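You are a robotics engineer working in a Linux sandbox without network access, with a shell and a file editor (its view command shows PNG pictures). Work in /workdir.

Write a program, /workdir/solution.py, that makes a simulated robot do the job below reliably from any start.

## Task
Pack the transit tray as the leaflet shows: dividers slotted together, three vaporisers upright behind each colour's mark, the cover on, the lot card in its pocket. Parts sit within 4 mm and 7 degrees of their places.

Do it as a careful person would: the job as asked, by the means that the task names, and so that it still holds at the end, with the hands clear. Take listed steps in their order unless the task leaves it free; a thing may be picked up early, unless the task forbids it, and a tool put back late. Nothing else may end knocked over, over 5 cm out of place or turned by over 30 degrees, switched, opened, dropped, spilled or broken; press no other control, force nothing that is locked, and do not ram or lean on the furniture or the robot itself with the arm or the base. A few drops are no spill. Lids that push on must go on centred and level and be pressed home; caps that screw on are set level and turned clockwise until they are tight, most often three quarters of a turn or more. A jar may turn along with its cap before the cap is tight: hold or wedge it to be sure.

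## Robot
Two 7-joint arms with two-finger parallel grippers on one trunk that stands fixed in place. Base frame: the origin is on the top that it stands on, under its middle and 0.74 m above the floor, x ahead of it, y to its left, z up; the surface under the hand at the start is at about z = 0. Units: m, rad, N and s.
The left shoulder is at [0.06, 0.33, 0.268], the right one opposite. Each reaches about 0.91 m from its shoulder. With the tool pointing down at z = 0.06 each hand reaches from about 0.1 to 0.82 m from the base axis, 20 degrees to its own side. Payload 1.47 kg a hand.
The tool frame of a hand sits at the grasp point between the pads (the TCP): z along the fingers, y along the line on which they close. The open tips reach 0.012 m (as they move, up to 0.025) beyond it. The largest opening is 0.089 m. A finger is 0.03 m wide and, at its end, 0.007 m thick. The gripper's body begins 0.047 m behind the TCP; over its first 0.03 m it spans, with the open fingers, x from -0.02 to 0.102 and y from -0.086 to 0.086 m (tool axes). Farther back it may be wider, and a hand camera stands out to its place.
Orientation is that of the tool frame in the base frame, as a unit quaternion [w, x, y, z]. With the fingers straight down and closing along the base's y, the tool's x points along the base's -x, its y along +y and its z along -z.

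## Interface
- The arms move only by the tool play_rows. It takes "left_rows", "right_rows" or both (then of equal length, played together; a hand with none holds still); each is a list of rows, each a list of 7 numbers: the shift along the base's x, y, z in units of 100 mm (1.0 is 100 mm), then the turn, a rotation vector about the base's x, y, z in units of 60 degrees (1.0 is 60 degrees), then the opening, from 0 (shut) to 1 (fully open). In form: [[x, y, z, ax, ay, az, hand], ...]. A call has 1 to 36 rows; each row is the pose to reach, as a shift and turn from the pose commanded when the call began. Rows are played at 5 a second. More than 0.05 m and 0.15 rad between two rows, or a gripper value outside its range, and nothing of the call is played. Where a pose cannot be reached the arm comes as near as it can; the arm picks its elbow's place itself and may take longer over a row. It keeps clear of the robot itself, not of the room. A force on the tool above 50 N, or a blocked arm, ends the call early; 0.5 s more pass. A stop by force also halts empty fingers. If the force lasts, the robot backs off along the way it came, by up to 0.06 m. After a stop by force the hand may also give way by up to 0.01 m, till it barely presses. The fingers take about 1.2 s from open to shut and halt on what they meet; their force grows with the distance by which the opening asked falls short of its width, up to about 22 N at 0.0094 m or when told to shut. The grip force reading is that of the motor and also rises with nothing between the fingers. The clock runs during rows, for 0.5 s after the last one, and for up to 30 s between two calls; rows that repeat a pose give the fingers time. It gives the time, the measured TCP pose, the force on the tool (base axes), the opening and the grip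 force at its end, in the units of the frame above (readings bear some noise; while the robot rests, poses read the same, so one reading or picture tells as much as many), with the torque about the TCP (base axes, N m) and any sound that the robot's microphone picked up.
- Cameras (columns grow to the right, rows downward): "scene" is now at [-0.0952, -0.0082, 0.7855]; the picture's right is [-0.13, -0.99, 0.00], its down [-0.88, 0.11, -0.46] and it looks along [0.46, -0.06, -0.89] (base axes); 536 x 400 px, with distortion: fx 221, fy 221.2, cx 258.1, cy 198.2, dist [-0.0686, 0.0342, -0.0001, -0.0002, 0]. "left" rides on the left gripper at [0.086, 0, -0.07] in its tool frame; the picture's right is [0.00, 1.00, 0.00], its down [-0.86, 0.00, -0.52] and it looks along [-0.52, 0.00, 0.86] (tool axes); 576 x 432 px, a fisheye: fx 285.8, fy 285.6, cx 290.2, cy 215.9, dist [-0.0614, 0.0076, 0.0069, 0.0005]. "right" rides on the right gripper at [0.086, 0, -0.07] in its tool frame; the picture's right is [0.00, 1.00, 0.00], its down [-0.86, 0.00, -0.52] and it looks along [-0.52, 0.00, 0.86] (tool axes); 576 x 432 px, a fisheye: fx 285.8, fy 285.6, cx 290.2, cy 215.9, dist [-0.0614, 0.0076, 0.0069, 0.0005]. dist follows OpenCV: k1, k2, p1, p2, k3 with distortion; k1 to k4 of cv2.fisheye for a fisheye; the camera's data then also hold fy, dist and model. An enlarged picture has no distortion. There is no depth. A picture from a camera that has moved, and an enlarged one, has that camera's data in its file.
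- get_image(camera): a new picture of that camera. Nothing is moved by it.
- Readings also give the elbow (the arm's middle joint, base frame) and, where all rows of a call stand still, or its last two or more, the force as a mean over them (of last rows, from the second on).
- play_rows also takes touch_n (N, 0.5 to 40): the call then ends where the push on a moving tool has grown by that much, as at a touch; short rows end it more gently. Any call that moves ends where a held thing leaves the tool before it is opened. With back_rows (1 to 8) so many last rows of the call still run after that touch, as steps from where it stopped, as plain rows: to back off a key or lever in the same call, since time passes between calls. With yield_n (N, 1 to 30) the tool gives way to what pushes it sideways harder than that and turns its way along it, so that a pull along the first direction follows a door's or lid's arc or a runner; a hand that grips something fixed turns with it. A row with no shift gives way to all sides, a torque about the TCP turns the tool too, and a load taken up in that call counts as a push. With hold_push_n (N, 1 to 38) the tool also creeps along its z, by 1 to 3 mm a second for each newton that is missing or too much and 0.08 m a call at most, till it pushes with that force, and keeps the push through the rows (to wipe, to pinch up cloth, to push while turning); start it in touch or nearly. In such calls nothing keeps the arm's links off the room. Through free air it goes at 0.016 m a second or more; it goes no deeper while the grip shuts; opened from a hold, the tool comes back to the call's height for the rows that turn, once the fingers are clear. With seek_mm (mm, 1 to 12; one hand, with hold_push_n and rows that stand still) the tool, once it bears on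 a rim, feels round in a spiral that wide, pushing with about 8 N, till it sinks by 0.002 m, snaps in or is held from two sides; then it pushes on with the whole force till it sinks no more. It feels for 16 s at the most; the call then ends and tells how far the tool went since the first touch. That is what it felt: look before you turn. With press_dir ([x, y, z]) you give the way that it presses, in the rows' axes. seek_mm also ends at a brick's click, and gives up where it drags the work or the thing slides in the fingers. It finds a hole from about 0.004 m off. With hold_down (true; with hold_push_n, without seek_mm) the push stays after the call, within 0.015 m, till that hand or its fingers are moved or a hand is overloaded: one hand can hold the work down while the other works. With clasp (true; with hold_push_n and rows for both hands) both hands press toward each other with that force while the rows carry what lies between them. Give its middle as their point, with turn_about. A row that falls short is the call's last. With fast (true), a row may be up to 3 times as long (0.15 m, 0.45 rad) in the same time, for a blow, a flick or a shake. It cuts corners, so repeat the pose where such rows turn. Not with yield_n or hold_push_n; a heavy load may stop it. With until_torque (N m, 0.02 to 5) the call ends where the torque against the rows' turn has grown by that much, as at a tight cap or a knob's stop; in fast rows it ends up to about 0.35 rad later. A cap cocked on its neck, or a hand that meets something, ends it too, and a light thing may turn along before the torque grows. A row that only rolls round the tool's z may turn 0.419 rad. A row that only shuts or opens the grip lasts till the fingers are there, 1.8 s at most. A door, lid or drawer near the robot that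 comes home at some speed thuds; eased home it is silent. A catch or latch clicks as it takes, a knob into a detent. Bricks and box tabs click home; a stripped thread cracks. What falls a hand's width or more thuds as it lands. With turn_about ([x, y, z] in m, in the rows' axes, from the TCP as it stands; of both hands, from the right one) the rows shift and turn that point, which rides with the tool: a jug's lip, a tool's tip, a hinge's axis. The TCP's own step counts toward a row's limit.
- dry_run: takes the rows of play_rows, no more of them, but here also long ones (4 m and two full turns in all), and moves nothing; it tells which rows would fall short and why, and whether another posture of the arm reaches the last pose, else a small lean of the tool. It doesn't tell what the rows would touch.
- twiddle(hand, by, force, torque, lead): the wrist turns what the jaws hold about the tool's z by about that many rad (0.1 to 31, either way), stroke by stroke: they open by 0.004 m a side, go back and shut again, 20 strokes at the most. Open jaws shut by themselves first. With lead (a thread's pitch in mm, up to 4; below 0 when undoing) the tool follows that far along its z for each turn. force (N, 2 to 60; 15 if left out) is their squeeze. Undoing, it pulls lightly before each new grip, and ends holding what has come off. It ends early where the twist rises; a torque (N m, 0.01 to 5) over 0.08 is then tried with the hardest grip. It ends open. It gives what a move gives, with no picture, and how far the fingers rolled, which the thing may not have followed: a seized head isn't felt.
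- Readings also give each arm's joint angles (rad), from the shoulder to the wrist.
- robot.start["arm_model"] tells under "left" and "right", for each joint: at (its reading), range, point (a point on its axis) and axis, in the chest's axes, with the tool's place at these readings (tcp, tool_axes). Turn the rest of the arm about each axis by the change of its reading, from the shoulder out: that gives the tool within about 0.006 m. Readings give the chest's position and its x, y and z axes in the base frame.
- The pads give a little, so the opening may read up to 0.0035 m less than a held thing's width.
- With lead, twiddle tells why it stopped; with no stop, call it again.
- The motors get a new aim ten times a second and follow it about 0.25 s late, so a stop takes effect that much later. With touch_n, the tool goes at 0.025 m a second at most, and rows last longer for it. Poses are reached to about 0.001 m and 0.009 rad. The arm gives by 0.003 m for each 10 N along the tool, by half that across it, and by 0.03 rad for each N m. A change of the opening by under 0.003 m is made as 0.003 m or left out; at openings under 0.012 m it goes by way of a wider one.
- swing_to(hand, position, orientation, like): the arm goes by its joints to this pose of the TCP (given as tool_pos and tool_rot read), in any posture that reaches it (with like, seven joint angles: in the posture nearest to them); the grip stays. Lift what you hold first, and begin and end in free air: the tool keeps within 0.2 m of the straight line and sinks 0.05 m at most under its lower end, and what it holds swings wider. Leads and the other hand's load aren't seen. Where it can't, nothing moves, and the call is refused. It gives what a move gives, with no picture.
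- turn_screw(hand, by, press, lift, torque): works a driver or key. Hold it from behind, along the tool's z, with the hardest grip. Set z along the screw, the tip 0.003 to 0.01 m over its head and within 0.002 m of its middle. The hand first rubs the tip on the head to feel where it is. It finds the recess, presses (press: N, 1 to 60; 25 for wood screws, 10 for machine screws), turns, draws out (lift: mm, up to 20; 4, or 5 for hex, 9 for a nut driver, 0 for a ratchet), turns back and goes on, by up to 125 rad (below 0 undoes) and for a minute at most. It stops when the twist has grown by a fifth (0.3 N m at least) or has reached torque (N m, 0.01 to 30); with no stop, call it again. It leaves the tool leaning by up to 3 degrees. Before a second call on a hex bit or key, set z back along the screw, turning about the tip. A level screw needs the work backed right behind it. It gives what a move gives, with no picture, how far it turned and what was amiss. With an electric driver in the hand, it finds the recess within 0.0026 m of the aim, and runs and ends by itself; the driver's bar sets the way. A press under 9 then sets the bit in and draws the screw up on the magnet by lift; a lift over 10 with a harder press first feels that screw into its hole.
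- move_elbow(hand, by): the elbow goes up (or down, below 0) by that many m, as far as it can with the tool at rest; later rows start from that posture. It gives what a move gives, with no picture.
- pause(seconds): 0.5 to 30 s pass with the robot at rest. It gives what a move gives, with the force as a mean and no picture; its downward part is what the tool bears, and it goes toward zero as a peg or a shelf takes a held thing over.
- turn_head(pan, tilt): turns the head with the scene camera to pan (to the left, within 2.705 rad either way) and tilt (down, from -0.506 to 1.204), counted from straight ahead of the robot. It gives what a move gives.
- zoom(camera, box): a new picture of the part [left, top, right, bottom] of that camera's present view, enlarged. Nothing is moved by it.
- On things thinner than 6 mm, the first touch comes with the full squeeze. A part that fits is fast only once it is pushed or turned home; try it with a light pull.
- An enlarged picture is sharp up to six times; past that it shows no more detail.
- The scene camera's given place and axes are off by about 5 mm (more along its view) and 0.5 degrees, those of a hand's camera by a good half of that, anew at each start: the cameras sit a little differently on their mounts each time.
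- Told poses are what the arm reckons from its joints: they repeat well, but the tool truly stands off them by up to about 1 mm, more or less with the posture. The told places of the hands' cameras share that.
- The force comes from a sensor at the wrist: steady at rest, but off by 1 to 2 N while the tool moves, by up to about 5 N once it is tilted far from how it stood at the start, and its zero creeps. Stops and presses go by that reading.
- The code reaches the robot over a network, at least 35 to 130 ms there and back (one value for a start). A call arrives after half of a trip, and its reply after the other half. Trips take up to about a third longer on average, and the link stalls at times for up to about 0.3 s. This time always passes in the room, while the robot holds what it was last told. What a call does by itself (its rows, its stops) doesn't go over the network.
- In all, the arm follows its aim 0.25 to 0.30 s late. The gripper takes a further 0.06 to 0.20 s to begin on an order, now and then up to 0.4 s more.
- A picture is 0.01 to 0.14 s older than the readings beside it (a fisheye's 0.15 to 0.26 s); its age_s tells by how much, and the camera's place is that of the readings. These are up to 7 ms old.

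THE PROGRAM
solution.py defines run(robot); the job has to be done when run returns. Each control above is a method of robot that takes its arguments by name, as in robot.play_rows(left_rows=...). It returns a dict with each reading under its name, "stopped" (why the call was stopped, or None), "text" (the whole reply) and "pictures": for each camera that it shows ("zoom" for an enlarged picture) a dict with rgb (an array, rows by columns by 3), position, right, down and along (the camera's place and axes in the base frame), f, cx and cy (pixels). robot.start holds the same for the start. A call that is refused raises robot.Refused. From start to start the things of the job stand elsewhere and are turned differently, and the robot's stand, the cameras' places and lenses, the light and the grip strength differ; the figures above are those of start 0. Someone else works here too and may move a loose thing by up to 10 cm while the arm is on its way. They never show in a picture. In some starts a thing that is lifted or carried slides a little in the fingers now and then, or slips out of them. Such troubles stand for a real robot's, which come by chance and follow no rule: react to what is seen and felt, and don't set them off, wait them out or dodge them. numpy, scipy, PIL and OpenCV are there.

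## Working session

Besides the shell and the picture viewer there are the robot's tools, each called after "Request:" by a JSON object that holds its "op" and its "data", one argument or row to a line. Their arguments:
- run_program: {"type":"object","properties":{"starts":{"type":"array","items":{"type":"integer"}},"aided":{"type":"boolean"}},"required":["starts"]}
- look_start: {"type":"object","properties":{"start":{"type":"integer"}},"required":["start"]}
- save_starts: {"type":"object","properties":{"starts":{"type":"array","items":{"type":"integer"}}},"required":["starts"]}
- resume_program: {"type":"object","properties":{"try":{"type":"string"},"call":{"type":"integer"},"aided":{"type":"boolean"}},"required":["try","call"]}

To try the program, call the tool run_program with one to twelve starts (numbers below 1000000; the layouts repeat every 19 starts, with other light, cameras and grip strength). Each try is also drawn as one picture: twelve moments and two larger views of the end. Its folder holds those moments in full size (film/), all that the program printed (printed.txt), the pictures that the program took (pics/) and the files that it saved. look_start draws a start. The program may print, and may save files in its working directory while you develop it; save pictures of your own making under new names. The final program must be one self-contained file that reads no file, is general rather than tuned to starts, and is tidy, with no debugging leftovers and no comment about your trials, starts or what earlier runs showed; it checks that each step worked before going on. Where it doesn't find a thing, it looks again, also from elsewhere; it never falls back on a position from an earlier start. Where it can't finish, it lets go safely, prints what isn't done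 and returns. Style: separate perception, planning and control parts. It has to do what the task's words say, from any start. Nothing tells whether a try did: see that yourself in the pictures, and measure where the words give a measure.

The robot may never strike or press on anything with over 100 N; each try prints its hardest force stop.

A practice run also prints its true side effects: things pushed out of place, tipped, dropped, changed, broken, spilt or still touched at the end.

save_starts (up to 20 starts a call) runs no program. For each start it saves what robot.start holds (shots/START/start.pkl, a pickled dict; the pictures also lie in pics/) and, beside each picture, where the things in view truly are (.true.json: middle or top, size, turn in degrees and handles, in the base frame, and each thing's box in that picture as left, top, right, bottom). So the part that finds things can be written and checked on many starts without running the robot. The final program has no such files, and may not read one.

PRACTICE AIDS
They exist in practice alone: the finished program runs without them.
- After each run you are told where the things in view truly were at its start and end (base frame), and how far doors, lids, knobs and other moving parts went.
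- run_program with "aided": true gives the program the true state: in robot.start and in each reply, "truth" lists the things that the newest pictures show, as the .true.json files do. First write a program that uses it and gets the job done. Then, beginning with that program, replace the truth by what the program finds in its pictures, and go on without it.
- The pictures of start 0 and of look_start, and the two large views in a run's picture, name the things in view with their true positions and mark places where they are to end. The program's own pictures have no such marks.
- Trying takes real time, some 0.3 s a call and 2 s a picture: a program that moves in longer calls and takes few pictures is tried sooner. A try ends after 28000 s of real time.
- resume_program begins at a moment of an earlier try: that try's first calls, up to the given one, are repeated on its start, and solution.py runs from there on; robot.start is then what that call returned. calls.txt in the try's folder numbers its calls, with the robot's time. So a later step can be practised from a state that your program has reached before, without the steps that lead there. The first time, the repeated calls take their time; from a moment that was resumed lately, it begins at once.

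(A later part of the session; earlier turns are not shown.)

```bash
cd /workdir && cat src/a_head.py src/b_shapes.py
```

```text
"""Packs the transit tray: dividers, vaporisers, cover and lot card.

Lengths are in millimetres and angles in radians; poses are 4 x 4 matrices in
the robot's base frame. The frame of a part sits in the middle of its
underside, with x along its long side and z up. The frame of the tray has x
towards the card pocket; its colour marks are on the -y wall.
"""
import itertools
from collections import namedtuple
from dataclasses import dataclass

import cv2
import numpy as np
from scipy.ndimage import map_coordinates
from scipy.optimize import least_squares
from scipy.spatial.transform import Rotation


# =============================================================================
# Geometry
# =============================================================================

def shift(x=0.0, y=0.0, z=0.0):
    pose = np.eye(4)
    pose[:3, 3] = x, y, z
    return pose


def turn(x=0.0, y=0.0, z=0.0):
    """The pose that turns by a rotation vector."""
    pose = np.eye(4)
    pose[:3, :3] = cv2.Rodrigues(np.array([x, y, z], float))[0]
    return pose


def nudge(twist):
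    """The pose for a shift (three numbers) and a rotation vector (three more)."""
    return shift(*twist[:3]) @ turn(*twist[3:])


def on_table(x, y, yaw, z=0.0):
    return shift(x, y, z) @ turn(z=yaw)


def inverse(pose):
    return np.linalg.inv(pose)


def moved(pose, points):
    return np.asarray(points, float) @ pose[:3, :3].T + pose[:3, 3]


def heading(pose):
    return np.arctan2(pose[1, 0], pose[0, 0])


def wrap(angle):
    return (angle + np.pi) % (2 * np.pi) - np.pi


def rotation_between(start, end):
    """The rotation vector, in base axes, that turns one pose into another."""
    return Rotation.from_matrix(end[:3, :3] @ start[:3, :3].T).as_rotvec()


def distance(a, b):
    return np.linalg.norm(a[:3, 3] - b[:3, 3])


def ramp(value, low, high):
    return np.clip((value - low) / (high - low), 0.0, 1.0)


def around(reach, step):
    """Evenly spaced values from -reach to reach."""
    return np.arange(-int(reach / step), int(reach / step) + 1) * step


class Box(namedtuple("Box", "pose low high")):
    """A solid block between two corners in the frame of a pose."""

    def at(self, pose):
        return Box(pose @ self.pose, self.low, self.high)

    def lattice(self, count=2):
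        axes = [np.linspace(a, b, count) for a, b in zip(self.low, self.high)]
        return moved(self.pose, list(itertools.product(*axes)))

    def gap(self, points):
        """The distance of each point from the block, negative inside it."""
        local = moved(inverse(self.pose), points)
        beyond = np.maximum(self.low - local, local - self.high)
        return np.linalg.norm(np.maximum(beyond, 0), axis=1) + np.minimum(beyond.max(1), 0)

    def entry(self, eye, points):
        """How far along the way from the eye to each point the block begins; inf off its side."""
        back = inverse(self.pose)
        start = moved(back, eye)
        ray = moved(back, points) - start
        ray[ray == 0] = 1e-9
        first, second = (self.low - start) / ray, (self.high - start) / ray
        enter, leave = np.minimum(first, second).max(1), np.maximum(first, second).min(1)
        return np.where((enter < leave) & (leave > 0), enter, np.inf)


def block(x, y, z):
    """A Box from three ranges; a single number stands for a range about zero."""
    ranges = np.array([(-r, r) if np.isscalar(r) else r for r in (x, y, z)], float)
    return Box(np.eye(4), ranges[:, 0], ranges[:, 1])


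def hidden(points, eye, boxes):
    out = np.zeros(len(points), bool)
    for box in boxes:
        out |= box.entry(eye, points) < 1
    return out


def separation(some, others):
    """The least gap between two sets of blocks, negative where they overlap."""
    def measures(boxes):
        return (np.array([moved(b.pose, (b.low + b.high) / 2) for b in boxes]),
                np.array([b.pose[:3, :3].T for b in boxes]), np.array([(b.high - b.low) / 2 for b in boxes]))

    if not some or not others:
        return np.inf
    (p, u, a), (q, v, b) = measures(some), measures(others)
    u, v = np.broadcast_arrays(u[:, None], v[None])
    crossed = np.cross(u[:, :, :, None], v[:, :, None]).reshape(len(p), len(q), 9, 3)
    ways = np.concatenate([u, v, crossed / np.maximum(np.linalg.norm(crossed, axis=-1), 1e-3)[..., None]], 2)
    gaps = (abs(ways @ (p[:, None] - q[None])[..., None]) - abs(ways @ u.swapaxes(2, 3)) @ a[:, None, :, None]
            - abs(ways @ v.swapaxes(2, 3)) @ b[None, :, :, None])[..., 0]
    return np.where(np.linalg.norm(ways, axis=-1) > 0.99, gaps, -np.inf).max(2).min()
# =============================================================================
# The things of the job and the hand
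# =============================================================================

PITCH_X, PITCH_Y = 42.6, 28.6           # of the tray's cells
FLOOR, LEDGE, RIM = 3.5, 23.4, 37.8     # heights of the tray
GROOVE_TOP = 35.0                       # where the grooves' mouths narrow to their width
POCKET_X, POCKET_TOP = 103.5, 21.6
RACK_FLOOR, RACK_PITCH = 3.9, 24.0
COLOURS = ("pink", "orange", "white", "teal")

FINGERTIP = 24.7                        # beyond the TCP, at narrow openings
FULL_OPENING = 88.8
POINT_DOWN = turn(x=np.pi)              # tool z down, hand camera towards +x
CAMERA_MOUNT = shift(86.0, 0.0, -70.0) @ turn(y=-0.5439) @ turn(z=np.pi / 2)


class Shape:
    """The edges of a rigid thing as sample points, and the blocks that fill it."""

    def __init__(self):
        self.points, self.tangents, self.facing = (np.zeros((0, 3)) for _ in range(3))
        self.columns, self.solids = [], []

    def add(self, points, tangents, facing):
        self.points = np.vstack([self.points, points])
        self.tangents = np.vstack([self.tangents, np.broadcast_to(tangents, points.shape)])
        self.facing = np.vstack([self.facing, np.broadcast_to(facing, points.shape)])

    def line(self, start, end, step=4.0, facing=(0, 0, 0)):
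        """A straight edge; with facing, it shows only from that side."""
        start, span = np.array(start, float), np.subtract(end, start)
        count = max(1, round(np.linalg.norm(span) / step))
        self.add(start + np.outer((np.arange(count) + 0.5) / count, span),
                 span / np.linalg.norm(span), facing)

    def frame(self, x, y, z, corner, step=4.0):
        """The four straight sides of a level rectangle."""
        (x0, x1), (y0, y1) = x, y
        for side in (y0, y1):
            self.line((x0 + corner, side, z), (x1 - corner, side, z), step)
        for side in (x0, x1):
            self.line((side, y0 + corner, z), (side, y1 - corner, z), step / 2)

    def ring(self, a, b, radius, z, slope, step=1.5):
        """A level rounded rectangle under a face whose normal rises by slope."""
        points, normals = rounded_outline(a, b, radius, step)
        self.add(np.c_[points, np.full(len(points), z)],
                 np.c_[-normals[:, 1], normals[:, 0], np.zeros(len(points))],
                 np.c_[normals * np.cos(slope), np.full(len(points), np.sin(slope))])

    def column(self, a, b, radius, z0, z1, step=2.0):
        """An upright rounded prism, whose outline depends on where it is seen from."""
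        self.columns.append((rounded_outline(a, b, radius, 0.3)[0], np.arange(z0, z1, step)))

    def seen_from(self, eye):
        """The edge points that show from a place in the thing's frame, with tangents."""
        shows = ((eye - self.points) * self.facing).sum(1) >= 0
        points, tangents = [self.points[shows]], [self.tangents[shows]]
        for outline, heights in self.columns:
            ray = outline - eye[:2]
            bearing = np.arctan2(ray[:, 0] * eye[1] - ray[:, 1] * eye[0], -ray @ eye[:2])
            if np.ptp(bearing) < 2.0:
                for limb in outline[[bearing.argmin(), bearing.argmax()]]:
                    points.append(np.c_[np.tile(limb, (len(heights), 1)), heights])
                    tangents.append(np.tile([0.0, 0.0, 1.0], (len(heights), 1)))
        points, tangents = np.vstack(points), np.vstack(tangents)
        ray = eye - points
        ray /= np.linalg.norm(ray, axis=1, keepdims=True)
        shows = ~hidden(points + 0.3 * ray, eye, self.solids) & (abs((ray * tangents).sum(1)) < 0.97)
        return points[shows], tangents[shows]


def rounded_outline(a, b, radius, step):
    """Points round a rounded rectangle and their outward normals."""
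    points, normals = [], []
    for quarter, (sx, sy) in enumerate([(1, 1), (-1, 1), (-1, -1), (1, -1)]):
        centre = np.array([sx * (a - radius), sy * (b - radius)])
        count = max(1, round(radius * np.pi / 2 / step))
        for angle in (quarter + (np.arange(count) + 0.5) / count) * np.pi / 2:
            normals.append(np.array([np.cos(angle), np.sin(angle)]))
            points.append(centre + radius * normals[-1])
        angle = (quarter + 1) * np.pi / 2
        normal = np.array([np.cos(angle), np.sin(angle)])
        length = 2 * ((a, b)[quarter % 2] - radius)
        count = round(length / step)
        for along in (np.arange(count) + 0.5) * length / max(count, 1):
            normals.append(normal)
            points.append(centre + radius * normal + along * np.array([-normal[1], normal[0]]))
    return np.array(points), np.array(normals)


def between_notches(half_length, notches, half_width):
    """The stretches of an edge that its notches leave."""
    ends = [-half_length] + [n + s * half_width for n in notches for s in (-1, 1)] + [half_length]
    return list(zip(ends[::2], ends[1::2]))


def tray_shape(dividers=()):
    """The tray, with the crests of the dividers in it, each given as a kind and a pose."""
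    shape = Shape()
    for (kind, seat), side in itertools.product(dividers, (-1, 1)):
        for a, b in between_notches(kind.half[0], (-PITCH_X, 0.0, PITCH_X) if kind is LONG else (), 4.0):
            shape.line(*moved(seat, [(end, side * kind.half[1], kind.height + 0.1) for end in (a, b)]),
                       6.0 if kind is LONG else 3.0)
    x, y = 83.9, 41.6
    grooves_x, grooves_y = (-PITCH_X, 0.0, PITCH_X), (-PITCH_Y / 2, PITCH_Y / 2)
    for side in (-1, 1):
        for z in (RIM, FLOOR):
            for a, b in between_notches(x - 1.5, grooves_x, 5.0):
                shape.line((a, side * y, z), (b, side * y, z), 6.0)
            for a, b in between_notches(y - 1.5, grooves_y, 5.0):
                shape.line((side * x, a, z), (side * x, b, z), 3.0)
        for edge in (-1.7, 1.7):
            for groove in grooves_x:
                shape.line((groove + edge, side * y, 8), (groove + edge, side * y, 34), 6.0)
            for groove in grooves_y:
                shape.line((side * x, groove + edge, 8), (side * x, groove + edge, 34), 6.0)
        for out, z, outside in ((7.0, RIM, 1), (8.1, RIM - 1.1, -1)):      # the rim's chamfer
            shape.line((-x, side * (y + out), z), (x, side * (y + out), z), 6.0, (0, side * outside, 0))
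            shape.line((side * (x + out), -y, z), (side * (x + out), y, z), 3.0, (side * outside, 0, 0))
    for z in (0.0, LEDGE):
        shape.frame((-96.5, 96.5), (-54.2, 54.2), z, 6.0)
    for side in (-1, 1):
        shape.line((98, side * 36.2, POCKET_TOP), (108, side * 36.2, POCKET_TOP), 2.0)
    shape.line((110.8, -33, POCKET_TOP), (110.8, 33, POCKET_TOP), 2.0)
    shape.line((110.5, -33, 0), (110.5, 33, 0), 2.0)
    for side in (-1, 1):
        shape.solids += [
            block(sorted((side * (x + 0.3), side * 91.0)), 48.7, (-5, RIM - 0.3)),
            block(91.0, sorted((side * (y + 0.3), side * 48.7)), (-5, RIM - 0.3)),
            block(sorted((side * (x + 0.3), side * 96.2)), 53.9, (-5, LEDGE - 0.3)),
            block(96.2, sorted((side * (y + 0.3), side * 53.9)), (-5, LEDGE - 0.3))]
    shape.solids += [block(90.0, 50.0, (-5, FLOOR - 0.3)),
                     block((96.0, 110.2), 35.8, (-5, POCKET_TOP - 0.3))]
    return shape


def plate_shape(length, thickness, height, slots=(), slots_up=True):
    shape = Shape()
    x, y = length / 2, thickness / 2
    upper, lower = (slots, ()) if slots_up else ((), slots)
    for side in (-1, 1):
        for a, b in between_notches(x - 1.0, upper, 4.0):
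            shape.line((a, side * y, height), (b, side * y, height), 4.0)
        for a, b in between_notches(x - 2.0, lower, 4.0):
            shape.line((a, side * y, 0), (b, side * y, 0), 4.0, facing=(0, side, 0))
        shape.line((side * x, -0.7, height), (side * x, 0.7, height), 0.14)
        shape.line((side * x, -0.7, 0), (side * x, 0.7, 0), 0.2, facing=(side, 0, 0))
        for slot in upper:
            shape.line((slot + side * 3.2, -0.6, height), (slot + side * 3.2, 0.6, height), 0.3)
        for face in (-y, y):
            shape.line((side * x, face, 4), (side * x, face, height - 1), 3.0)
            for slot in slots:
                z0, z1 = (26, height - 3) if slots_up else (3, 20)
                shape.line((slot + side * 1.7, face, z0), (slot + side * 1.7, face, z1), 2.5, facing=(0, face, 0))
    shape.solids = [block(x - 0.1, y - 0.1, (0.1, height - 0.1))]
    return shape


def vaporiser_shape():
    shape = Shape()
    up = np.pi / 2
    shape.ring(4.05, 1.45, 1.44, 109.3, up, 0.6)        # the slot in the mouthpiece
    shape.ring(10.0, 4.0, 3.5, 109.3, up)
    shape.ring(11.3, 5.3, 5.0, 96.9, 0.0)
    shape.ring(18.6, 11.8, 9.0, 91.2, 0.8)
    for z in (71.7, 77.0):                              # the band
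        shape.ring(19.0, 12.0, 9.0, z, 0.0)
    shape.ring(19.0, 12.0, 9.0, 0.8, 0.0)
    shape.column(19.0, 12.0, 9.0, 6.0, 90.0, 3.0)
    shape.column(11.3, 5.3, 5.0, 99.0, 107.5, 1.5)
    shape.solids = [block(18.6, 5.0, (0.5, 90.5)), block(12.0, 11.6, (0.5, 90.5)),
                    block(16.1, 9.1, (0.5, 90.5)), block(9.5, 3.8, (90, 109.0))]
    return shape


def load_shape():
    """The mouthpieces of a full tray, which show through the cover when the tray does not."""
    shape, one = Shape(), Shape()
    one.ring(4.05, 1.45, 1.44, FLOOR + 109.3, np.pi / 2, 1.0)
    for column, row in itertools.product((-1.5, -0.5, 0.5, 1.5), (-1, 0, 1)):
        shape.add(one.points + (column * PITCH_X, row * PITCH_Y, 0), one.tangents, one.facing)
    return shape


def covered_shape():
    """What shows clearly of the tray once the cover is on: its foot, the card's pocket and the mouthpieces."""
    shape, tray = load_shape(), tray_shape()
    outside = (tray.points[:, 2] == 0) | (tray.points[:, 0] > 97)
    shape.add(tray.points[outside], tray.tangents[outside], tray.facing[outside])
    for x, z in ((POCKET_X - 1.7, POCKET_TOP - 2.0), (POCKET_X + 2.8, POCKET_TOP)):      # the slit
        shape.line((x, -30, z), (x, 30, z), 1.0)
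    for y in (-31.3, 31.3):
        shape.line((POCKET_X - 1.0, y, POCKET_TOP - 1.0), (POCKET_X + 2.0, y, POCKET_TOP - 1.0), 0.25)
    shape.solids = [block(96.2, 53.9, (-5, LEDGE)), block((96.0, 110.2), 35.8, (-5, POCKET_TOP - 2.5)),
                    block(29.0, 9.0, (LEDGE + 95.0, LEDGE + 120.0))]
    return shape


def cover_shape():
    shape = Shape()
    shape.frame((-95.5, 95.5), (-53.2, 53.2), 95.7, 5.0)
    for side in (-1, 1):
        shape.line((-90, side * 53.2, 0), (90, side * 53.2, 0), facing=(0, side, 0))
        shape.line((side * 95.5, -48, 0), (side * 95.5, 48, 0), facing=(side, 0, 0))
    shape.ring(28.0, 8.0, 6.2, 119.2, np.pi / 2, 3.0)   # the handle
    shape.ring(28.0, 8.0, 6.2, 99.0, 0.0, 3.0)
    shape.column(28.0, 8.0, 6.2, 101.0, 117.0)
    shape.solids = [block(26.0, 6.0, (99.0, 119.0))]
    return shape


# half: half the size along x and y; grip_z: the height of the fingertips on
# the part; width: its thickness there.
Kind = namedtuple("Kind", "name shape half height grip_z width")
LONG = Kind("long divider", plate_shape(175.8, 2.6, 46.0, (-PITCH_X, 0.0, PITCH_X)),
            (87.9, 1.3), 46.0, 20.0, 2.6)
SHORT = Kind("short divider", plate_shape(91.2, 2.6, 46.0, (-PITCH_Y / 2, PITCH_Y / 2), False),
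             (45.6, 1.3), 46.0, 29.0, 2.6)
CARD = Kind("lot card", plate_shape(60.0, 2.4, 52.0), (30.0, 1.2), 52.0, 45.0, 2.4)
VAPORISER = Kind("vaporiser", vaporiser_shape(), (19.0, 12.0), 109.3, 99.0, 10.6)
COVER = Kind("cover", cover_shape(), (95.5, 53.2), 119.2, 103.0, 16.0)
TRAY, LOAD, COVERED = tray_shape(), load_shape(), covered_shape()
TRAY_BLOCK = block((-97, 111), 55, (0, 50))
RACK_BLOCKS = [block(x, (-15, 135), (0, z)) for x, z in ((34, RACK_FLOOR), ((-28, -20), 18), ((20, 28), 18))]
RACK_END = 150.0
BOARDS = [block((0, 150), y, (0, 300)).at(shift(x) @ turn(y=0.52))      # lean back; from the rack's far end
          for x, y in ((0.0, (-1000, 260)), (-130.0, (440, 1000)))]
BENCH = block(2000, 2000, (-100, 0))
RACK_ORDER = (LONG, LONG, SHORT, SHORT, SHORT, CARD)


def slot(rack, index):
    return rack @ shift(0, index * RACK_PITCH, RACK_FLOOR)


def bulk(kind, margin=0.0):
    """Blocks that enclose a part."""
    x, y = kind.half[0] + margin, kind.half[1] + margin
    if kind is VAPORISER:
        return [block(x, y, (0, 94.0 + margin)), block(11.3 + margin, 5.3 + margin, (90, 109.3 + margin))]
    if kind is COVER:
        return [block(x, y, (0, 99.0 + margin)), block(28 + margin, 8 + margin, (90, 119.2 + margin))]
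    return [block(x, y, (0, kind.height))]


def middle_of(kind, pose):
    return moved(pose, (0, 0, kind.height / 2))


def fingertip(opening):
    """How far the fingers, which swing on links, reach beyond the TCP."""
    return FINGERTIP - 54.7 + np.sqrt(54.7 ** 2 - max(0.0, opening / 2 - 9.4) ** 2)


def hand_blocks(opening):
    """Blocks that enclose the fingers, their links and the palm, in the tool frame."""
    gap, tip = opening / 2, fingertip(opening)
    blocks = [block(24.0, 52.0, (-77, -46))]
    for side in (-1, 1):
        blocks += [block(16.5, sorted((side * gap, side * (gap + 7))), (tip - 43, tip + 0.7)),
                   block(11.0, sorted((side * gap, side * (gap + 13.5))), (tip - 43, tip - 7)),
                   block(11.0, sorted((side * (gap - 1), side * (gap + 20))), (-50, tip - 41)),
                   block(11.0, sorted((side * gap, side * (gap + 50))), (-75, tip - 52))]
    return blocks


WRIST_BLOCKS = [block(40.0, 54.0, (-210, -77)), block((68, 112), 20.0, (-110, -62)),
                block((-59, -30), 22.0, (-123, -78))]
```

```bash
cd /workdir && cat src/c_see.py
```

```text
# =============================================================================
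# Perception: pictures
# =============================================================================

FAR = 5000.0


class Lens:
    """The projection of a picture: a fisheye, or a pinhole for enlarged ones."""

    def __init__(self, picture):
        self.size = np.array(picture["rgb"].shape[1::-1])
        self.focal = np.array([picture["f"], picture.get("fy", picture["f"])])
        self.centre = np.array([picture["cx"], picture["cy"]])
        self.bend = picture["dist"] if picture.get("model") == "fisheye" else None

    def radius(self, angle):
        return angle * np.polyval([*self.bend[::-1], 1.0], angle * angle)

    def project(self, points):
        """The pixels of points given in the camera's frame."""
        if self.bend is None:
            scale = 1.0 / np.maximum(points[..., 2], 1e-3)
        else:
            off_axis = np.maximum(np.hypot(points[..., 0], points[..., 1]), 1e-9)
            scale = self.radius(np.minimum(np.arctan2(off_axis, points[..., 2]), 1.4)) / off_axis
        return self.centre + self.focal * points[..., :2] * scale[..., None]

    def rays(self, pixels):
        plane = (pixels - self.centre) / self.focal
        if self.bend is None:
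            return np.c_[plane, np.ones(len(plane))]
        radius = np.maximum(np.linalg.norm(plane, axis=1), 1e-9)
        angles = np.linspace(0.0, 1.4, 200)
        angle = np.interp(radius, self.radius(angles), angles)
        return np.c_[plane * (np.sin(angle) / radius)[:, None], np.cos(angle)]

    def covers(self, pixels, margin):
        inside = ((pixels > margin) & (pixels < self.size - 1 - margin)).all(-1)
        if self.bend is not None:
            inside &= np.linalg.norm(pixels - self.centre, axis=-1) < self.size[0] / 2 - 6 - margin
        return inside


def sample(image, pixels):
    """An image's values at an array of pixels with two leading axes."""
    return cv2.remap(image, pixels.astype(np.float32), None, cv2.INTER_LINEAR,
                     borderMode=cv2.BORDER_REPLICATE)


def bench_colour(rgb):
    """The colour of the green bench top in a wide picture, as a white reference."""
    pixels = rgb[:280:3, 60:-60:3].reshape(-1, 3).astype(float) + 1
    red, green, blue = np.log(pixels).T
    bench = (abs(green - red - 0.42) < 0.24) & (abs(green - blue - 0.11) < 0.13) & (pixels[:, 1] > 45)
    return np.median(pixels[bench], axis=0) if bench.sum() > 500 else np.array([85.0, 125.0, 112.0])


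class View:
    """A picture of a hand camera, with the pose of the tool that carries it."""

    def __init__(self, picture, tool, opening, mount, bench):
        self.rgb, self.lens = picture["rgb"], Lens(picture)
        self.tool, self.camera = tool, tool @ mount
        self.eye = self.camera[:3, 3]
        self.hand = [b.at(tool) for b in hand_blocks(opening)]
        self.bench = bench
        self.smooth = cv2.GaussianBlur(16 * np.sqrt(self.rgb.astype(np.float32)), (0, 0), 0.8)
        self.colours, self.edges = {}, {}

    def project(self, points):
        return self.lens.project(moved(inverse(self.camera), points))

    def colour(self, name):
        """For each pixel, how well it matches a named colour (0 to 1)."""
        if not self.colours:
            soft = cv2.GaussianBlur(self.rgb.astype(np.float32), (0, 0), 0.7)
            self.colours = {key: np.uint8(255 * share) for key, share in colour_classes(soft, self.bench).items()}
        return self.colours[name] / np.float32(255)

    def shows(self, point):
        point = np.reshape(point, (1, 3))
        return self.lens.covers(self.project(point), 12)[0] and not hidden(point, self.eye, self.hand)[0]

    def depth(self, boxes):
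        """For each pixel, the distance to the first of some blocks or FAR; 0 outside the lens."""
        width, height = self.lens.size
        pixels = np.stack(np.meshgrid(np.arange(1.5, width, 4), np.arange(1.5, height, 4)), -1)
        rays = self.lens.rays(pixels.reshape(-1, 2))
        ahead = moved(self.camera, rays / np.linalg.norm(rays, axis=1, keepdims=True))
        depth = np.where(self.lens.covers(pixels.reshape(-1, 2), 1), FAR, 0.0)
        for box in boxes:
            depth = np.minimum(depth, box.entry(self.eye, ahead))
        return cv2.resize(np.float32(depth.reshape(pixels.shape[:2])), (width, height),
                          interpolation=cv2.INTER_NEAREST)

    def clear(self):
        """For each pixel, 1 where it shows the room and 0 where it shows the hand."""
        return cv2.erode(np.float32(self.depth(self.hand) == FAR), np.ones((9, 9)))


def colour_classes(rgb, bench):
    tone = np.log((rgb + 8) / (bench + 8)).astype(np.float32)
    light, red, blue = tone[..., 1], tone[..., 0] - tone[..., 1], tone[..., 2] - tone[..., 1]
    grey = ramp(np.hypot(red - 0.34, blue - 0.12), 0.24, 0.12)
    return {"pink": ramp(red, 0.48, 0.7) * ramp(blue, 0.14, 0.27),
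            "orange": ramp(red, 0.62, 0.8) * ramp(blue, -0.15, -0.35),
            "teal": ramp(red, -0.15, -0.45) * ramp(blue, 0.45, 0.3) * ramp(blue, -0.15, -0.02),
            "white": grey * ramp(light, -0.35, -0.02),
            "dark": grey * ramp(light, -0.35, -0.6),
            "blue": ramp(blue, 0.33, 0.52) * ramp(red, 0.4, 0.25),
            "misty": ramp(np.hypot(red - 0.17, blue - 0.16), 0.15, 0.08),
            "brown": ramp(abs(red - 0.57), 0.3, 0.18) * ramp(blue, 0.05, -0.06),
            "yellow": ramp(abs(red - 0.38), 0.3, 0.18) * ramp(blue, -0.15, -0.35)}


# =============================================================================
# Perception: finding things roughly, by colour
# =============================================================================

CELL = 2.5
NEARBY = 560.0      # how far from the tray its parts are sought


class Plan:
    """Maps from above of where several views agree on a colour at a height."""

    def __init__(self, views, centre=(320.0, -50.0), reach=(330.0, 680.0)):
        self.views = [(view, view.clear()) for view in views]
        self.x, self.y = (np.arange(c - r, c + r, CELL) for c, r in zip(centre, reach))
        self.lookups = {}

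    def grid(self, z):
        return np.stack(np.meshgrid(self.x, self.y, [z], indexing="ij"), -1)[:, :, 0]

    def lookup(self, z):
        if z not in self.lookups:
            self.lookups = dict(list(self.lookups.items())[-3:])
            grid = self.grid(z)
            self.lookups[z] = []
            for view, clear in self.views:
                pixels = view.project(grid).astype(np.float32)
                steep = (view.eye[2] - z) / np.linalg.norm(view.eye - grid, axis=-1)
                weight = (sample(clear, pixels) * steep ** 6).astype(np.float32)
                self.lookups[z].append((view, pixels, weight))
        return self.lookups[z]

    def layer(self, colour, heights):
        total = 0.0
        for z in heights:
            looks = self.lookup(z)
            seen = sum(sample(view.colour(colour), pixels) * weight for view, pixels, weight in looks)
            total = total + seen / (sum(weight for _, _, weight in looks) + 0.01)
        return total / len(heights)

    def match(self, stencils, yaws, count=1, apart=30.0):
        """The best places for stencils, as (score, pose).

        Each stencil is a layer, a weight and a test that tells which points of
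        the thing's own frame it covers; the last item is its reach.
        """
        best = np.full((len(self.x), len(self.y)), -9.0, np.float32)
        best_yaw = np.zeros_like(best)
        for yaw in yaws:
            score = 0.0
            for layer, weight, covers, reach in stencils:
                steps = np.arange(-int(reach / CELL), int(reach / CELL) + 1) * CELL
                dx, dy = np.meshgrid(steps, steps, indexing="ij")
                kernel = covers(dx * np.cos(yaw) + dy * np.sin(yaw),
                                dy * np.cos(yaw) - dx * np.sin(yaw)).astype(np.float32)
                score = score + cv2.filter2D(layer, -1, kernel * (weight / kernel.sum()),
                                             borderType=cv2.BORDER_CONSTANT)
            best_yaw[score > best] = yaw
            best = np.maximum(best, score)
        found = []
        for _ in range(count):
            i, j = np.unravel_index(best.argmax(), best.shape)
            found.append((float(best[i, j]), on_table(self.x[i], self.y[j], best_yaw[i, j])))
            best[np.hypot(*np.meshgrid(self.x - self.x[i], self.y - self.y[j], indexing="ij")) < apart] = -9
        return found


def slab(a, b, x0=0.0, y0=0.0):
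    """A stencil's test for a rectangle with half sides a and b."""
    return lambda x, y: ramp(abs(x - x0), a + 1.5, a - 1.5) * ramp(abs(y - y0), b + 1.5, b - 1.5)


def border(a, b, width):
    """A stencil's test for a strip round such a rectangle."""
    return lambda x, y: slab(a + width, b + width)(x, y) - slab(a, b)(x, y)


def spot_tray(plan):
    dark = plan.layer("dark", (8.0, 20.0))
    outline = lambda x, y: border(83, 41, 12)(x, y) + slab(6, 35, 103)(x, y)
    around = lambda x, y: border(100, 58, 10)(x, y) * (1 - slab(10, 40, 105)(x, y))
    return plan.match([(dark, 1.0, outline, 120), (dark, -0.8, around, 132)],
                      np.radians(np.arange(0, 360, 4)))[0]


def find_tray(plan, known, covered):
    """The tray's pose, which goes by the handle once the cover is on, and stays as known while it is hidden."""
    score, tray = spot_cover(plan, LEDGE) if covered else spot_tray(plan)
    if known is None:
        return tray
    if covered and abs(wrap(heading(tray) - heading(known))) > np.pi / 2:
        tray = tray @ turn(z=np.pi)
    return tray if score > 0.4 and 12.0 < distance(tray, known) < 200.0 else known


def spot_racks(plan, first, tray):
    """Likely poses of the rack, in the frame of its first slot, when it holds the parts from first on."""
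    slots = list(enumerate(RACK_ORDER))[first:]
    middle = RACK_PITCH * (first + 5) / 2
    spots = plan.grid(30.0).reshape(-1, 3)
    outside = (TRAY_BLOCK.at(tray).gap(spots) > 8) & (np.linalg.norm(spots - tray[:3, 3], axis=1) < NEARBY)
    outside = outside.reshape(len(plan.x), -1).astype(np.float32)
    brown = plan.layer("brown", (36.0, 46.0)) * outside
    yellow = plan.layer("yellow", (36.0, 46.0, 54.0)) * outside
    card = slab(30, 2.5, 0, 5 * RACK_PITCH - middle)
    stencils = [(yellow, 0.4 if first < 5 else 1.0, card, 75)]
    if first < 5:
        strips = [slab(kind.half[0], 2.5, 0, k * RACK_PITCH - middle) for k, kind in slots[:-1]]
        ends = [slab(6, 4, side * (kind.half[0] + 10), k * RACK_PITCH - middle)
                for k, kind in slots[:-1] for side in (-1, 1)]
        stencils += [(brown, 1.0, lambda x, y: sum(s(x, y) for s in strips), 110),
                     (brown, -0.6, lambda x, y: sum(s(x, y) for s in ends), 125)]
    else:
        stencils += [(yellow, -1.0, border(33, 8, 8), 48),
                     (plan.layer("dark", (8.0,)), 0.3, slab(22, 55, 0, -62), 122)]
    return [pose @ shift(y=-middle) for _, pose in plan.match(stencils, np.radians(np.arange(0, 360, 4)), 3)]


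def spot_cover(plan, z=0.0):
    blue, misty = plan.layer("blue", (z + 100.0, z + 116.0)), plan.layer("misty", (z + 95.0,))
    return plan.match([(blue, 1.0, slab(27, 7), 32), (blue, -1.0, border(33, 13, 10), 50),
                       (misty, 0.3, border(80, 38, 12), 108), (misty, -0.2, border(100, 58, 10), 132)],
                      np.radians(np.arange(0, 180, 4)))[0]


def spot_vaporisers(plan, colour, count):
    body = plan.layer(colour, (62.0, 84.0, 93.0))
    top = plan.layer(colour, (104.0,))
    return plan.match([(body, 0.7, slab(17, 10), 24), (top, 0.3, slab(11, 5), 16),
                       (body, -0.7, border(22, 15, 7), 40)],
                      np.radians(np.arange(0, 180, 10)), count)


# =============================================================================
# Perception: placing things exactly, by their edges
# =============================================================================

Fit = namedtuple("Fit", "pose quality")


def edge_maps(view, blur):
    """How clearly each pixel lies on an edge, for eight directions of its normal."""
    blur = round(max(blur, 0.6), 1)
    if blur not in view.edges:
        dx, dy = (cv2.Sobel(view.smooth, -1, *order, scale=0.25) for order in ((1, 0), (0, 1)))
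        xx, xy, yy = (dx * dx).sum(2), (dx * dy).sum(2), (dy * dy).sum(2)
        maps = []
        for angle in np.arange(8) * np.pi / 8:
            c, s = np.cos(angle), np.sin(angle)
            across = c * c * xx + 2 * c * s * xy + s * s * yy
            strength = np.sqrt(np.maximum(across - 2 * (xx + yy - across), 0))
            maps.append(np.uint8(255 * cv2.GaussianBlur(np.tanh(strength / 14), (0, 0), blur)))
        view.edges = {blur: np.array(maps)}
    return view.edges[blur]


def visible_edges(view, shape, to_camera, clutter):
    """A shape's edge points that a view shows, with their pixels, normals and scale."""
    points, tangents = shape.seen_from(inverse(to_camera)[:3, 3])
    seen = moved(to_camera, points)
    pixels = view.lens.project(seen)
    keep = view.lens.covers(pixels, 4) & (seen[:, 2] > 20)
    keep &= ~hidden(moved(view.camera, seen), view.eye, clutter)
    points, tangents, pixels, seen = points[keep], tangents[keep], pixels[keep], seen[keep]
    along = view.lens.project(moved(to_camera, points + 0.1 * tangents)) - pixels
    along /= np.linalg.norm(along, axis=1, keepdims=True) + 1e-12
    scale = view.lens.focal[0] / np.linalg.norm(seen, axis=1)
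    return points, pixels, np.c_[-along[:, 1], along[:, 0]], scale


def edge_scores(view, shape, poses, offsets, clutter, step):
    """How well a shape's edges match a view for each pose and each offset (base axes)."""
    back = inverse(view.camera)
    scores, maps = np.zeros((len(poses), len(offsets))), None
    for k, pose in enumerate(poses):
        points, _, normals, scale = visible_edges(view, shape, back @ pose, view.hand + clutter)
        if len(points) < 10:
            continue
        if maps is None:
            maps = edge_maps(view, 0.45 * step * np.median(scale))
        some = slice(None, None, 1 + len(points) // 260)
        bins = np.rint(np.arctan2(normals[some, 1], normals[some, 0]) * 8 / np.pi).astype(int) % 8
        pixels = view.lens.project(moved(back @ pose, points[some]) + (offsets @ back[:3, :3].T)[:, None])
        u, v = np.moveaxis(np.rint(np.clip(pixels, 0, view.lens.size - 1)).astype(int), -1, 0)
        scores[k] = (maps[bins, v, u] * view.lens.covers(pixels, 1)).mean(1) / 255
    return scores


def scan(view, shape, poses, offsets, clutter, step):
    """The best of some poses, each tried at all offsets."""
    scores = edge_scores(view, shape, poses, np.array(offsets, float), clutter, step)
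    best, offset = np.unravel_index(scores.argmax(), scores.shape)
    return shift(*offsets[offset]) @ poses[best]


def vouch(views, kind, poses):
    """The best of some rough poses of a part, and how well the three nearest views bear it out."""
    middle = moved(poses[0], (0, 0, 0.9 * kind.height))
    near = sorted((view for view in views if view.shows(middle)),
                  key=lambda view: np.linalg.norm(view.eye - middle))[:3]
    if len(near) < 2:
        return Fit(poses[0], 0.0)
    offsets = np.array(list(itertools.product(around(8.8, 1.25), around(8.8, 1.25), [0.0])))
    scores = np.array([edge_scores(view, kind.shape, poses, offsets, [], 0.0) for view in near])
    best = scores.max(2).sum(0).argmax()
    return Fit(shift(*offsets[scores[:, best].argmax(1)].mean(0)) @ poses[best], scores[:, best].max(1).mean())


def nearest_edges(view, pixels, normals, reach):
    """Each pixel's offset along its normal to the clearest edge within reach, or NaN."""
    steps = np.arange(-np.ceil(reach) - 1, np.ceil(reach) + 1.1, 0.5)
    line = pixels[:, None] + steps[None, :, None] * normals[:, None]
    along = np.c_[-normals[:, 1], normals[:, 0]][:, None]
    profile = sum(sample(view.smooth, line + k * along) for k in (-2, -1, 0, 1, 2)) / 5
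    slope, steps = np.linalg.norm(profile[:, 3:] - profile[:, :-3], axis=2), steps[1:-2] + 0.25
    inner = slope[:, 1:-1]
    peak = (inner >= slope[:, :-2]) & (inner > slope[:, 2:]) & (inner > 1.6)
    merit = peak * np.sqrt(inner) * np.exp(-(steps[1:-1] / reach) ** 2)
    rows, at = np.arange(len(pixels)), merit.argmax(1) + 1
    before, top, after = (slope[rows, at + k] for k in (-1, 0, 1))
    offset = steps[at] + 0.25 * (before - after) / np.minimum(before - 2 * top + after, -1e-6)
    return np.where(merit.max(1) > 0, offset, np.nan), top


def settle(views, shape, to_camera, spread, clutter, start=0.0, first=()):
    """Adjusts parameters till a shape's edges lie on those of the pictures.

    to_camera(parameters, view) is the shape's pose in a view's camera frame
    and spread the size that each parameter is expected to have; first lists
    wider reaches to begin with. Returns the parameters and, for each view,
    the share of edge points that agree.
    """
    spread = np.array(spread, float)
    values = start / spread
    for reach in (*first, 2.0, 1.4, 1.0, 0.7, 0.6):
        matches = []
        for view in views:
            points, pixels, normals, scale = visible_edges(
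                view, shape, to_camera(values * spread, view), view.hand + clutter)
            if len(points) < 10:
                return values * spread, [0.0] * len(views)
            offset, slope = nearest_edges(view, pixels, normals, max(1.8, reach * np.median(scale)))
            hit = np.isfinite(offset)
            matches.append((view, points[hit], (pixels + offset[:, None] * normals)[hit], normals[hit],
                            scale[hit], np.tanh(slope[hit] / 8), len(points)))

        def misses(trial):
            return [((view.lens.project(moved(to_camera(trial * spread, view), points)) - target)
                     * normals).sum(1) / scale for view, points, target, normals, scale, _, _ in matches]

        miss = np.concatenate(misses(values))
        slopes = np.column_stack([(np.concatenate(misses(values + 0.01 * unit)) - miss) / 0.01
                                  for unit in np.eye(len(values))])
        clarity = np.concatenate([match[5] for match in matches])
        change = np.zeros(len(values))
        for _ in range(6):
            weight = clarity / (1 + ((miss + slopes @ change) / (0.35 * reach)) ** 2) / 0.8 ** 2
            change = -np.linalg.solve(slopes.T * weight @ slopes + np.eye(len(values)),
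                                      slopes.T * weight @ miss + values)
        values += change
    return values * spread, [((abs(miss) < np.maximum(0.35, 0.7 / match[4])) * match[5]).sum() / match[6]
                             for miss, match in zip(misses(values), matches)]


def fit_standing(view, shape, guess, clutter=(), reach=10.0, swing=0.1, swing_step=0.025, lift=0.0):
    """The pose of a thing that stands level, within reach, swing and lift of a guess."""
    clutter, step = list(clutter), max(1.0, reach / 14)
    scanned = scan(view, shape, [guess @ turn(z=yaw) for yaw in around(swing, swing_step)],
                   list(itertools.product(around(reach, step), around(reach, step), around(lift, 3.0))),
                   clutter, step)

    def refine(start):
        values, (quality,) = settle([view], shape, lambda p, v: inverse(v.camera) @ start @ on_table(*p),
                                    (5.0, 5.0, 0.1, lift + 1e-3), clutter)
        return Fit(start @ on_table(*values), quality)

    as_guessed, elsewhere = refine(guess), refine(scanned)
    return elsewhere if elsewhere.quality > as_guessed.quality + 0.02 else as_guessed


def fit_mount(views, poses, shape, clutter, known=None):
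    """A camera's mount and the pose of a thing on the bench, from views at several turns of the hand.

    poses tells where the thing seems to stand in each view by itself, and
    known where the other camera has found it.
    """
    doubt = (9.0, 9.0, 0.1) if known is None else (1.0, 1.0, 0.005)
    spread = np.array([*doubt, 3, 3, 6, 0.005, 0.005, 0.005])
    points = shape.points[::20]
    first = shift(z=-poses[0][2, 3]) @ poses[0] if known is None else known

    def to_camera(p, view):
        return inverse(view.tool @ CAMERA_MOUNT @ nudge(p[3:])) @ first @ on_table(*p[:3])

    def misses(p):
        return np.concatenate([p / spread] + [
            (view.lens.project(moved(to_camera(p, view), points)) - view.project(moved(pose, points))).ravel() / 6
            for view, pose in zip(views, poses)])

    start = least_squares(misses, np.zeros(9), x_scale=spread).x
    values, quality = settle(views, shape, to_camera, spread, clutter, start)
    return CAMERA_MOUNT @ nudge(values[3:]), Fit(first @ on_table(*values[:3]), min(quality))


def fit_held(view, kind, hold):
    """The pose, in the tool frame, of a part between the fingers.

    A slide along the fingers shows on a vaporiser, but not on a plate seen edge on.
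    """
    pads, fits = shift(z=FINGERTIP - 6.0), []
    for slide in (0.0, 3.0, 6.0) if kind is VAPORISER else (0.0,):
        def pose(p):
            return pads @ shift(z=slide) @ nudge(p) @ inverse(pads) @ hold

        values, (quality,) = settle([view], kind.shape, lambda p, v: inverse(v.camera) @ v.tool @ pose(p),
                                    (0.7, 1.0, 1.0 if slide else 0.2, 0.003, 0.002, 0.006), [])
        fits.append(Fit(pose(values), quality - 0.09 * bool(slide)))
    return max(fits, key=lambda fit: fit.quality)


def colour_shares(view, points):
    """How much of each vaporiser colour a view shows at some points."""
    pixels = view.project(points)[None]
    return np.array([sample(view.colour(name), pixels).mean() for name in COLOURS])


def tint(views, pose):
    """The colour that some views show on the top of a standing vaporiser."""
    spots = block(8, 3, (88, 104)).at(pose).lattice(3)
    shares = [colour_shares(view, spots) * view.shows(spots.mean(0)) for view in views]
    return COLOURS[np.sum(shares, axis=0).argmax()]


def find_vaporisers(views, plan, colour, tray, count):
    """Up to so many upright vaporisers of a colour that stand outside the tray, the surest first."""
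    fits = []
    for rank, (score, pose) in enumerate(spot_vaporisers(plan, colour, 90)):
        if score < 0.05 or (rank >= 8 and sum(fit.quality > 0.66 for fit in fits) >= count):
            break
        if distance(pose, tray) < NEARBY and TRAY_BLOCK.at(tray).gap(pose[None, :3, 3])[0] > 5:
            fit = vouch(views, VAPORISER, [on_table(*pose[:2, 3], yaw) for yaw in around(1.5, 0.21)])
            if fit.quality > 0.6 and tint(views, fit.pose) == colour:
                fits.append(fit)
    return sorted(fits, key=lambda fit: -fit.quality)[:count]


def find_plates(views, plan, first, tray, known):
    """The rack's pose, and which of its slots from first on hold their part."""
    def qualities(rack):
        return np.array([vouch(views, kind, [slot(rack, k) @ turn(z=yaw) for yaw in (0.0, -0.04, 0.04)]).quality
                         for k, kind in list(enumerate(RACK_ORDER))[first:]])

    choices = [(rack, qualities(rack), 0.0) for rack in spot_racks(plan, first, tray)]
    if known is not None:
        choices = [choice for choice in choices if choice[1].mean() > 0.55] + [(known, qualities(known), 0.08)]
    rack, quality, _ = max(choices, key=lambda choice: choice[1].mean() + choice[2])
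    return rack, first + np.flatnonzero(quality > 0.42)


def read_marks(view, tray):
    """The colours of the four marks from -x to +x, and the clearness of the worst."""
    shares = [colour_shares(view, block((x - 11, x + 11), (-54.3, -54.3), (8.5, 15.5)).at(tray).lattice(5))
              for x in PITCH_X * (np.arange(4) - 1.5)]
    order = max(itertools.permutations(range(4)),
                key=lambda order: sum(shares[k][c] for k, c in enumerate(order)))
    return [COLOURS[c] for c in order], sorted(shares[k][c] for k, c in enumerate(order))[1]
```

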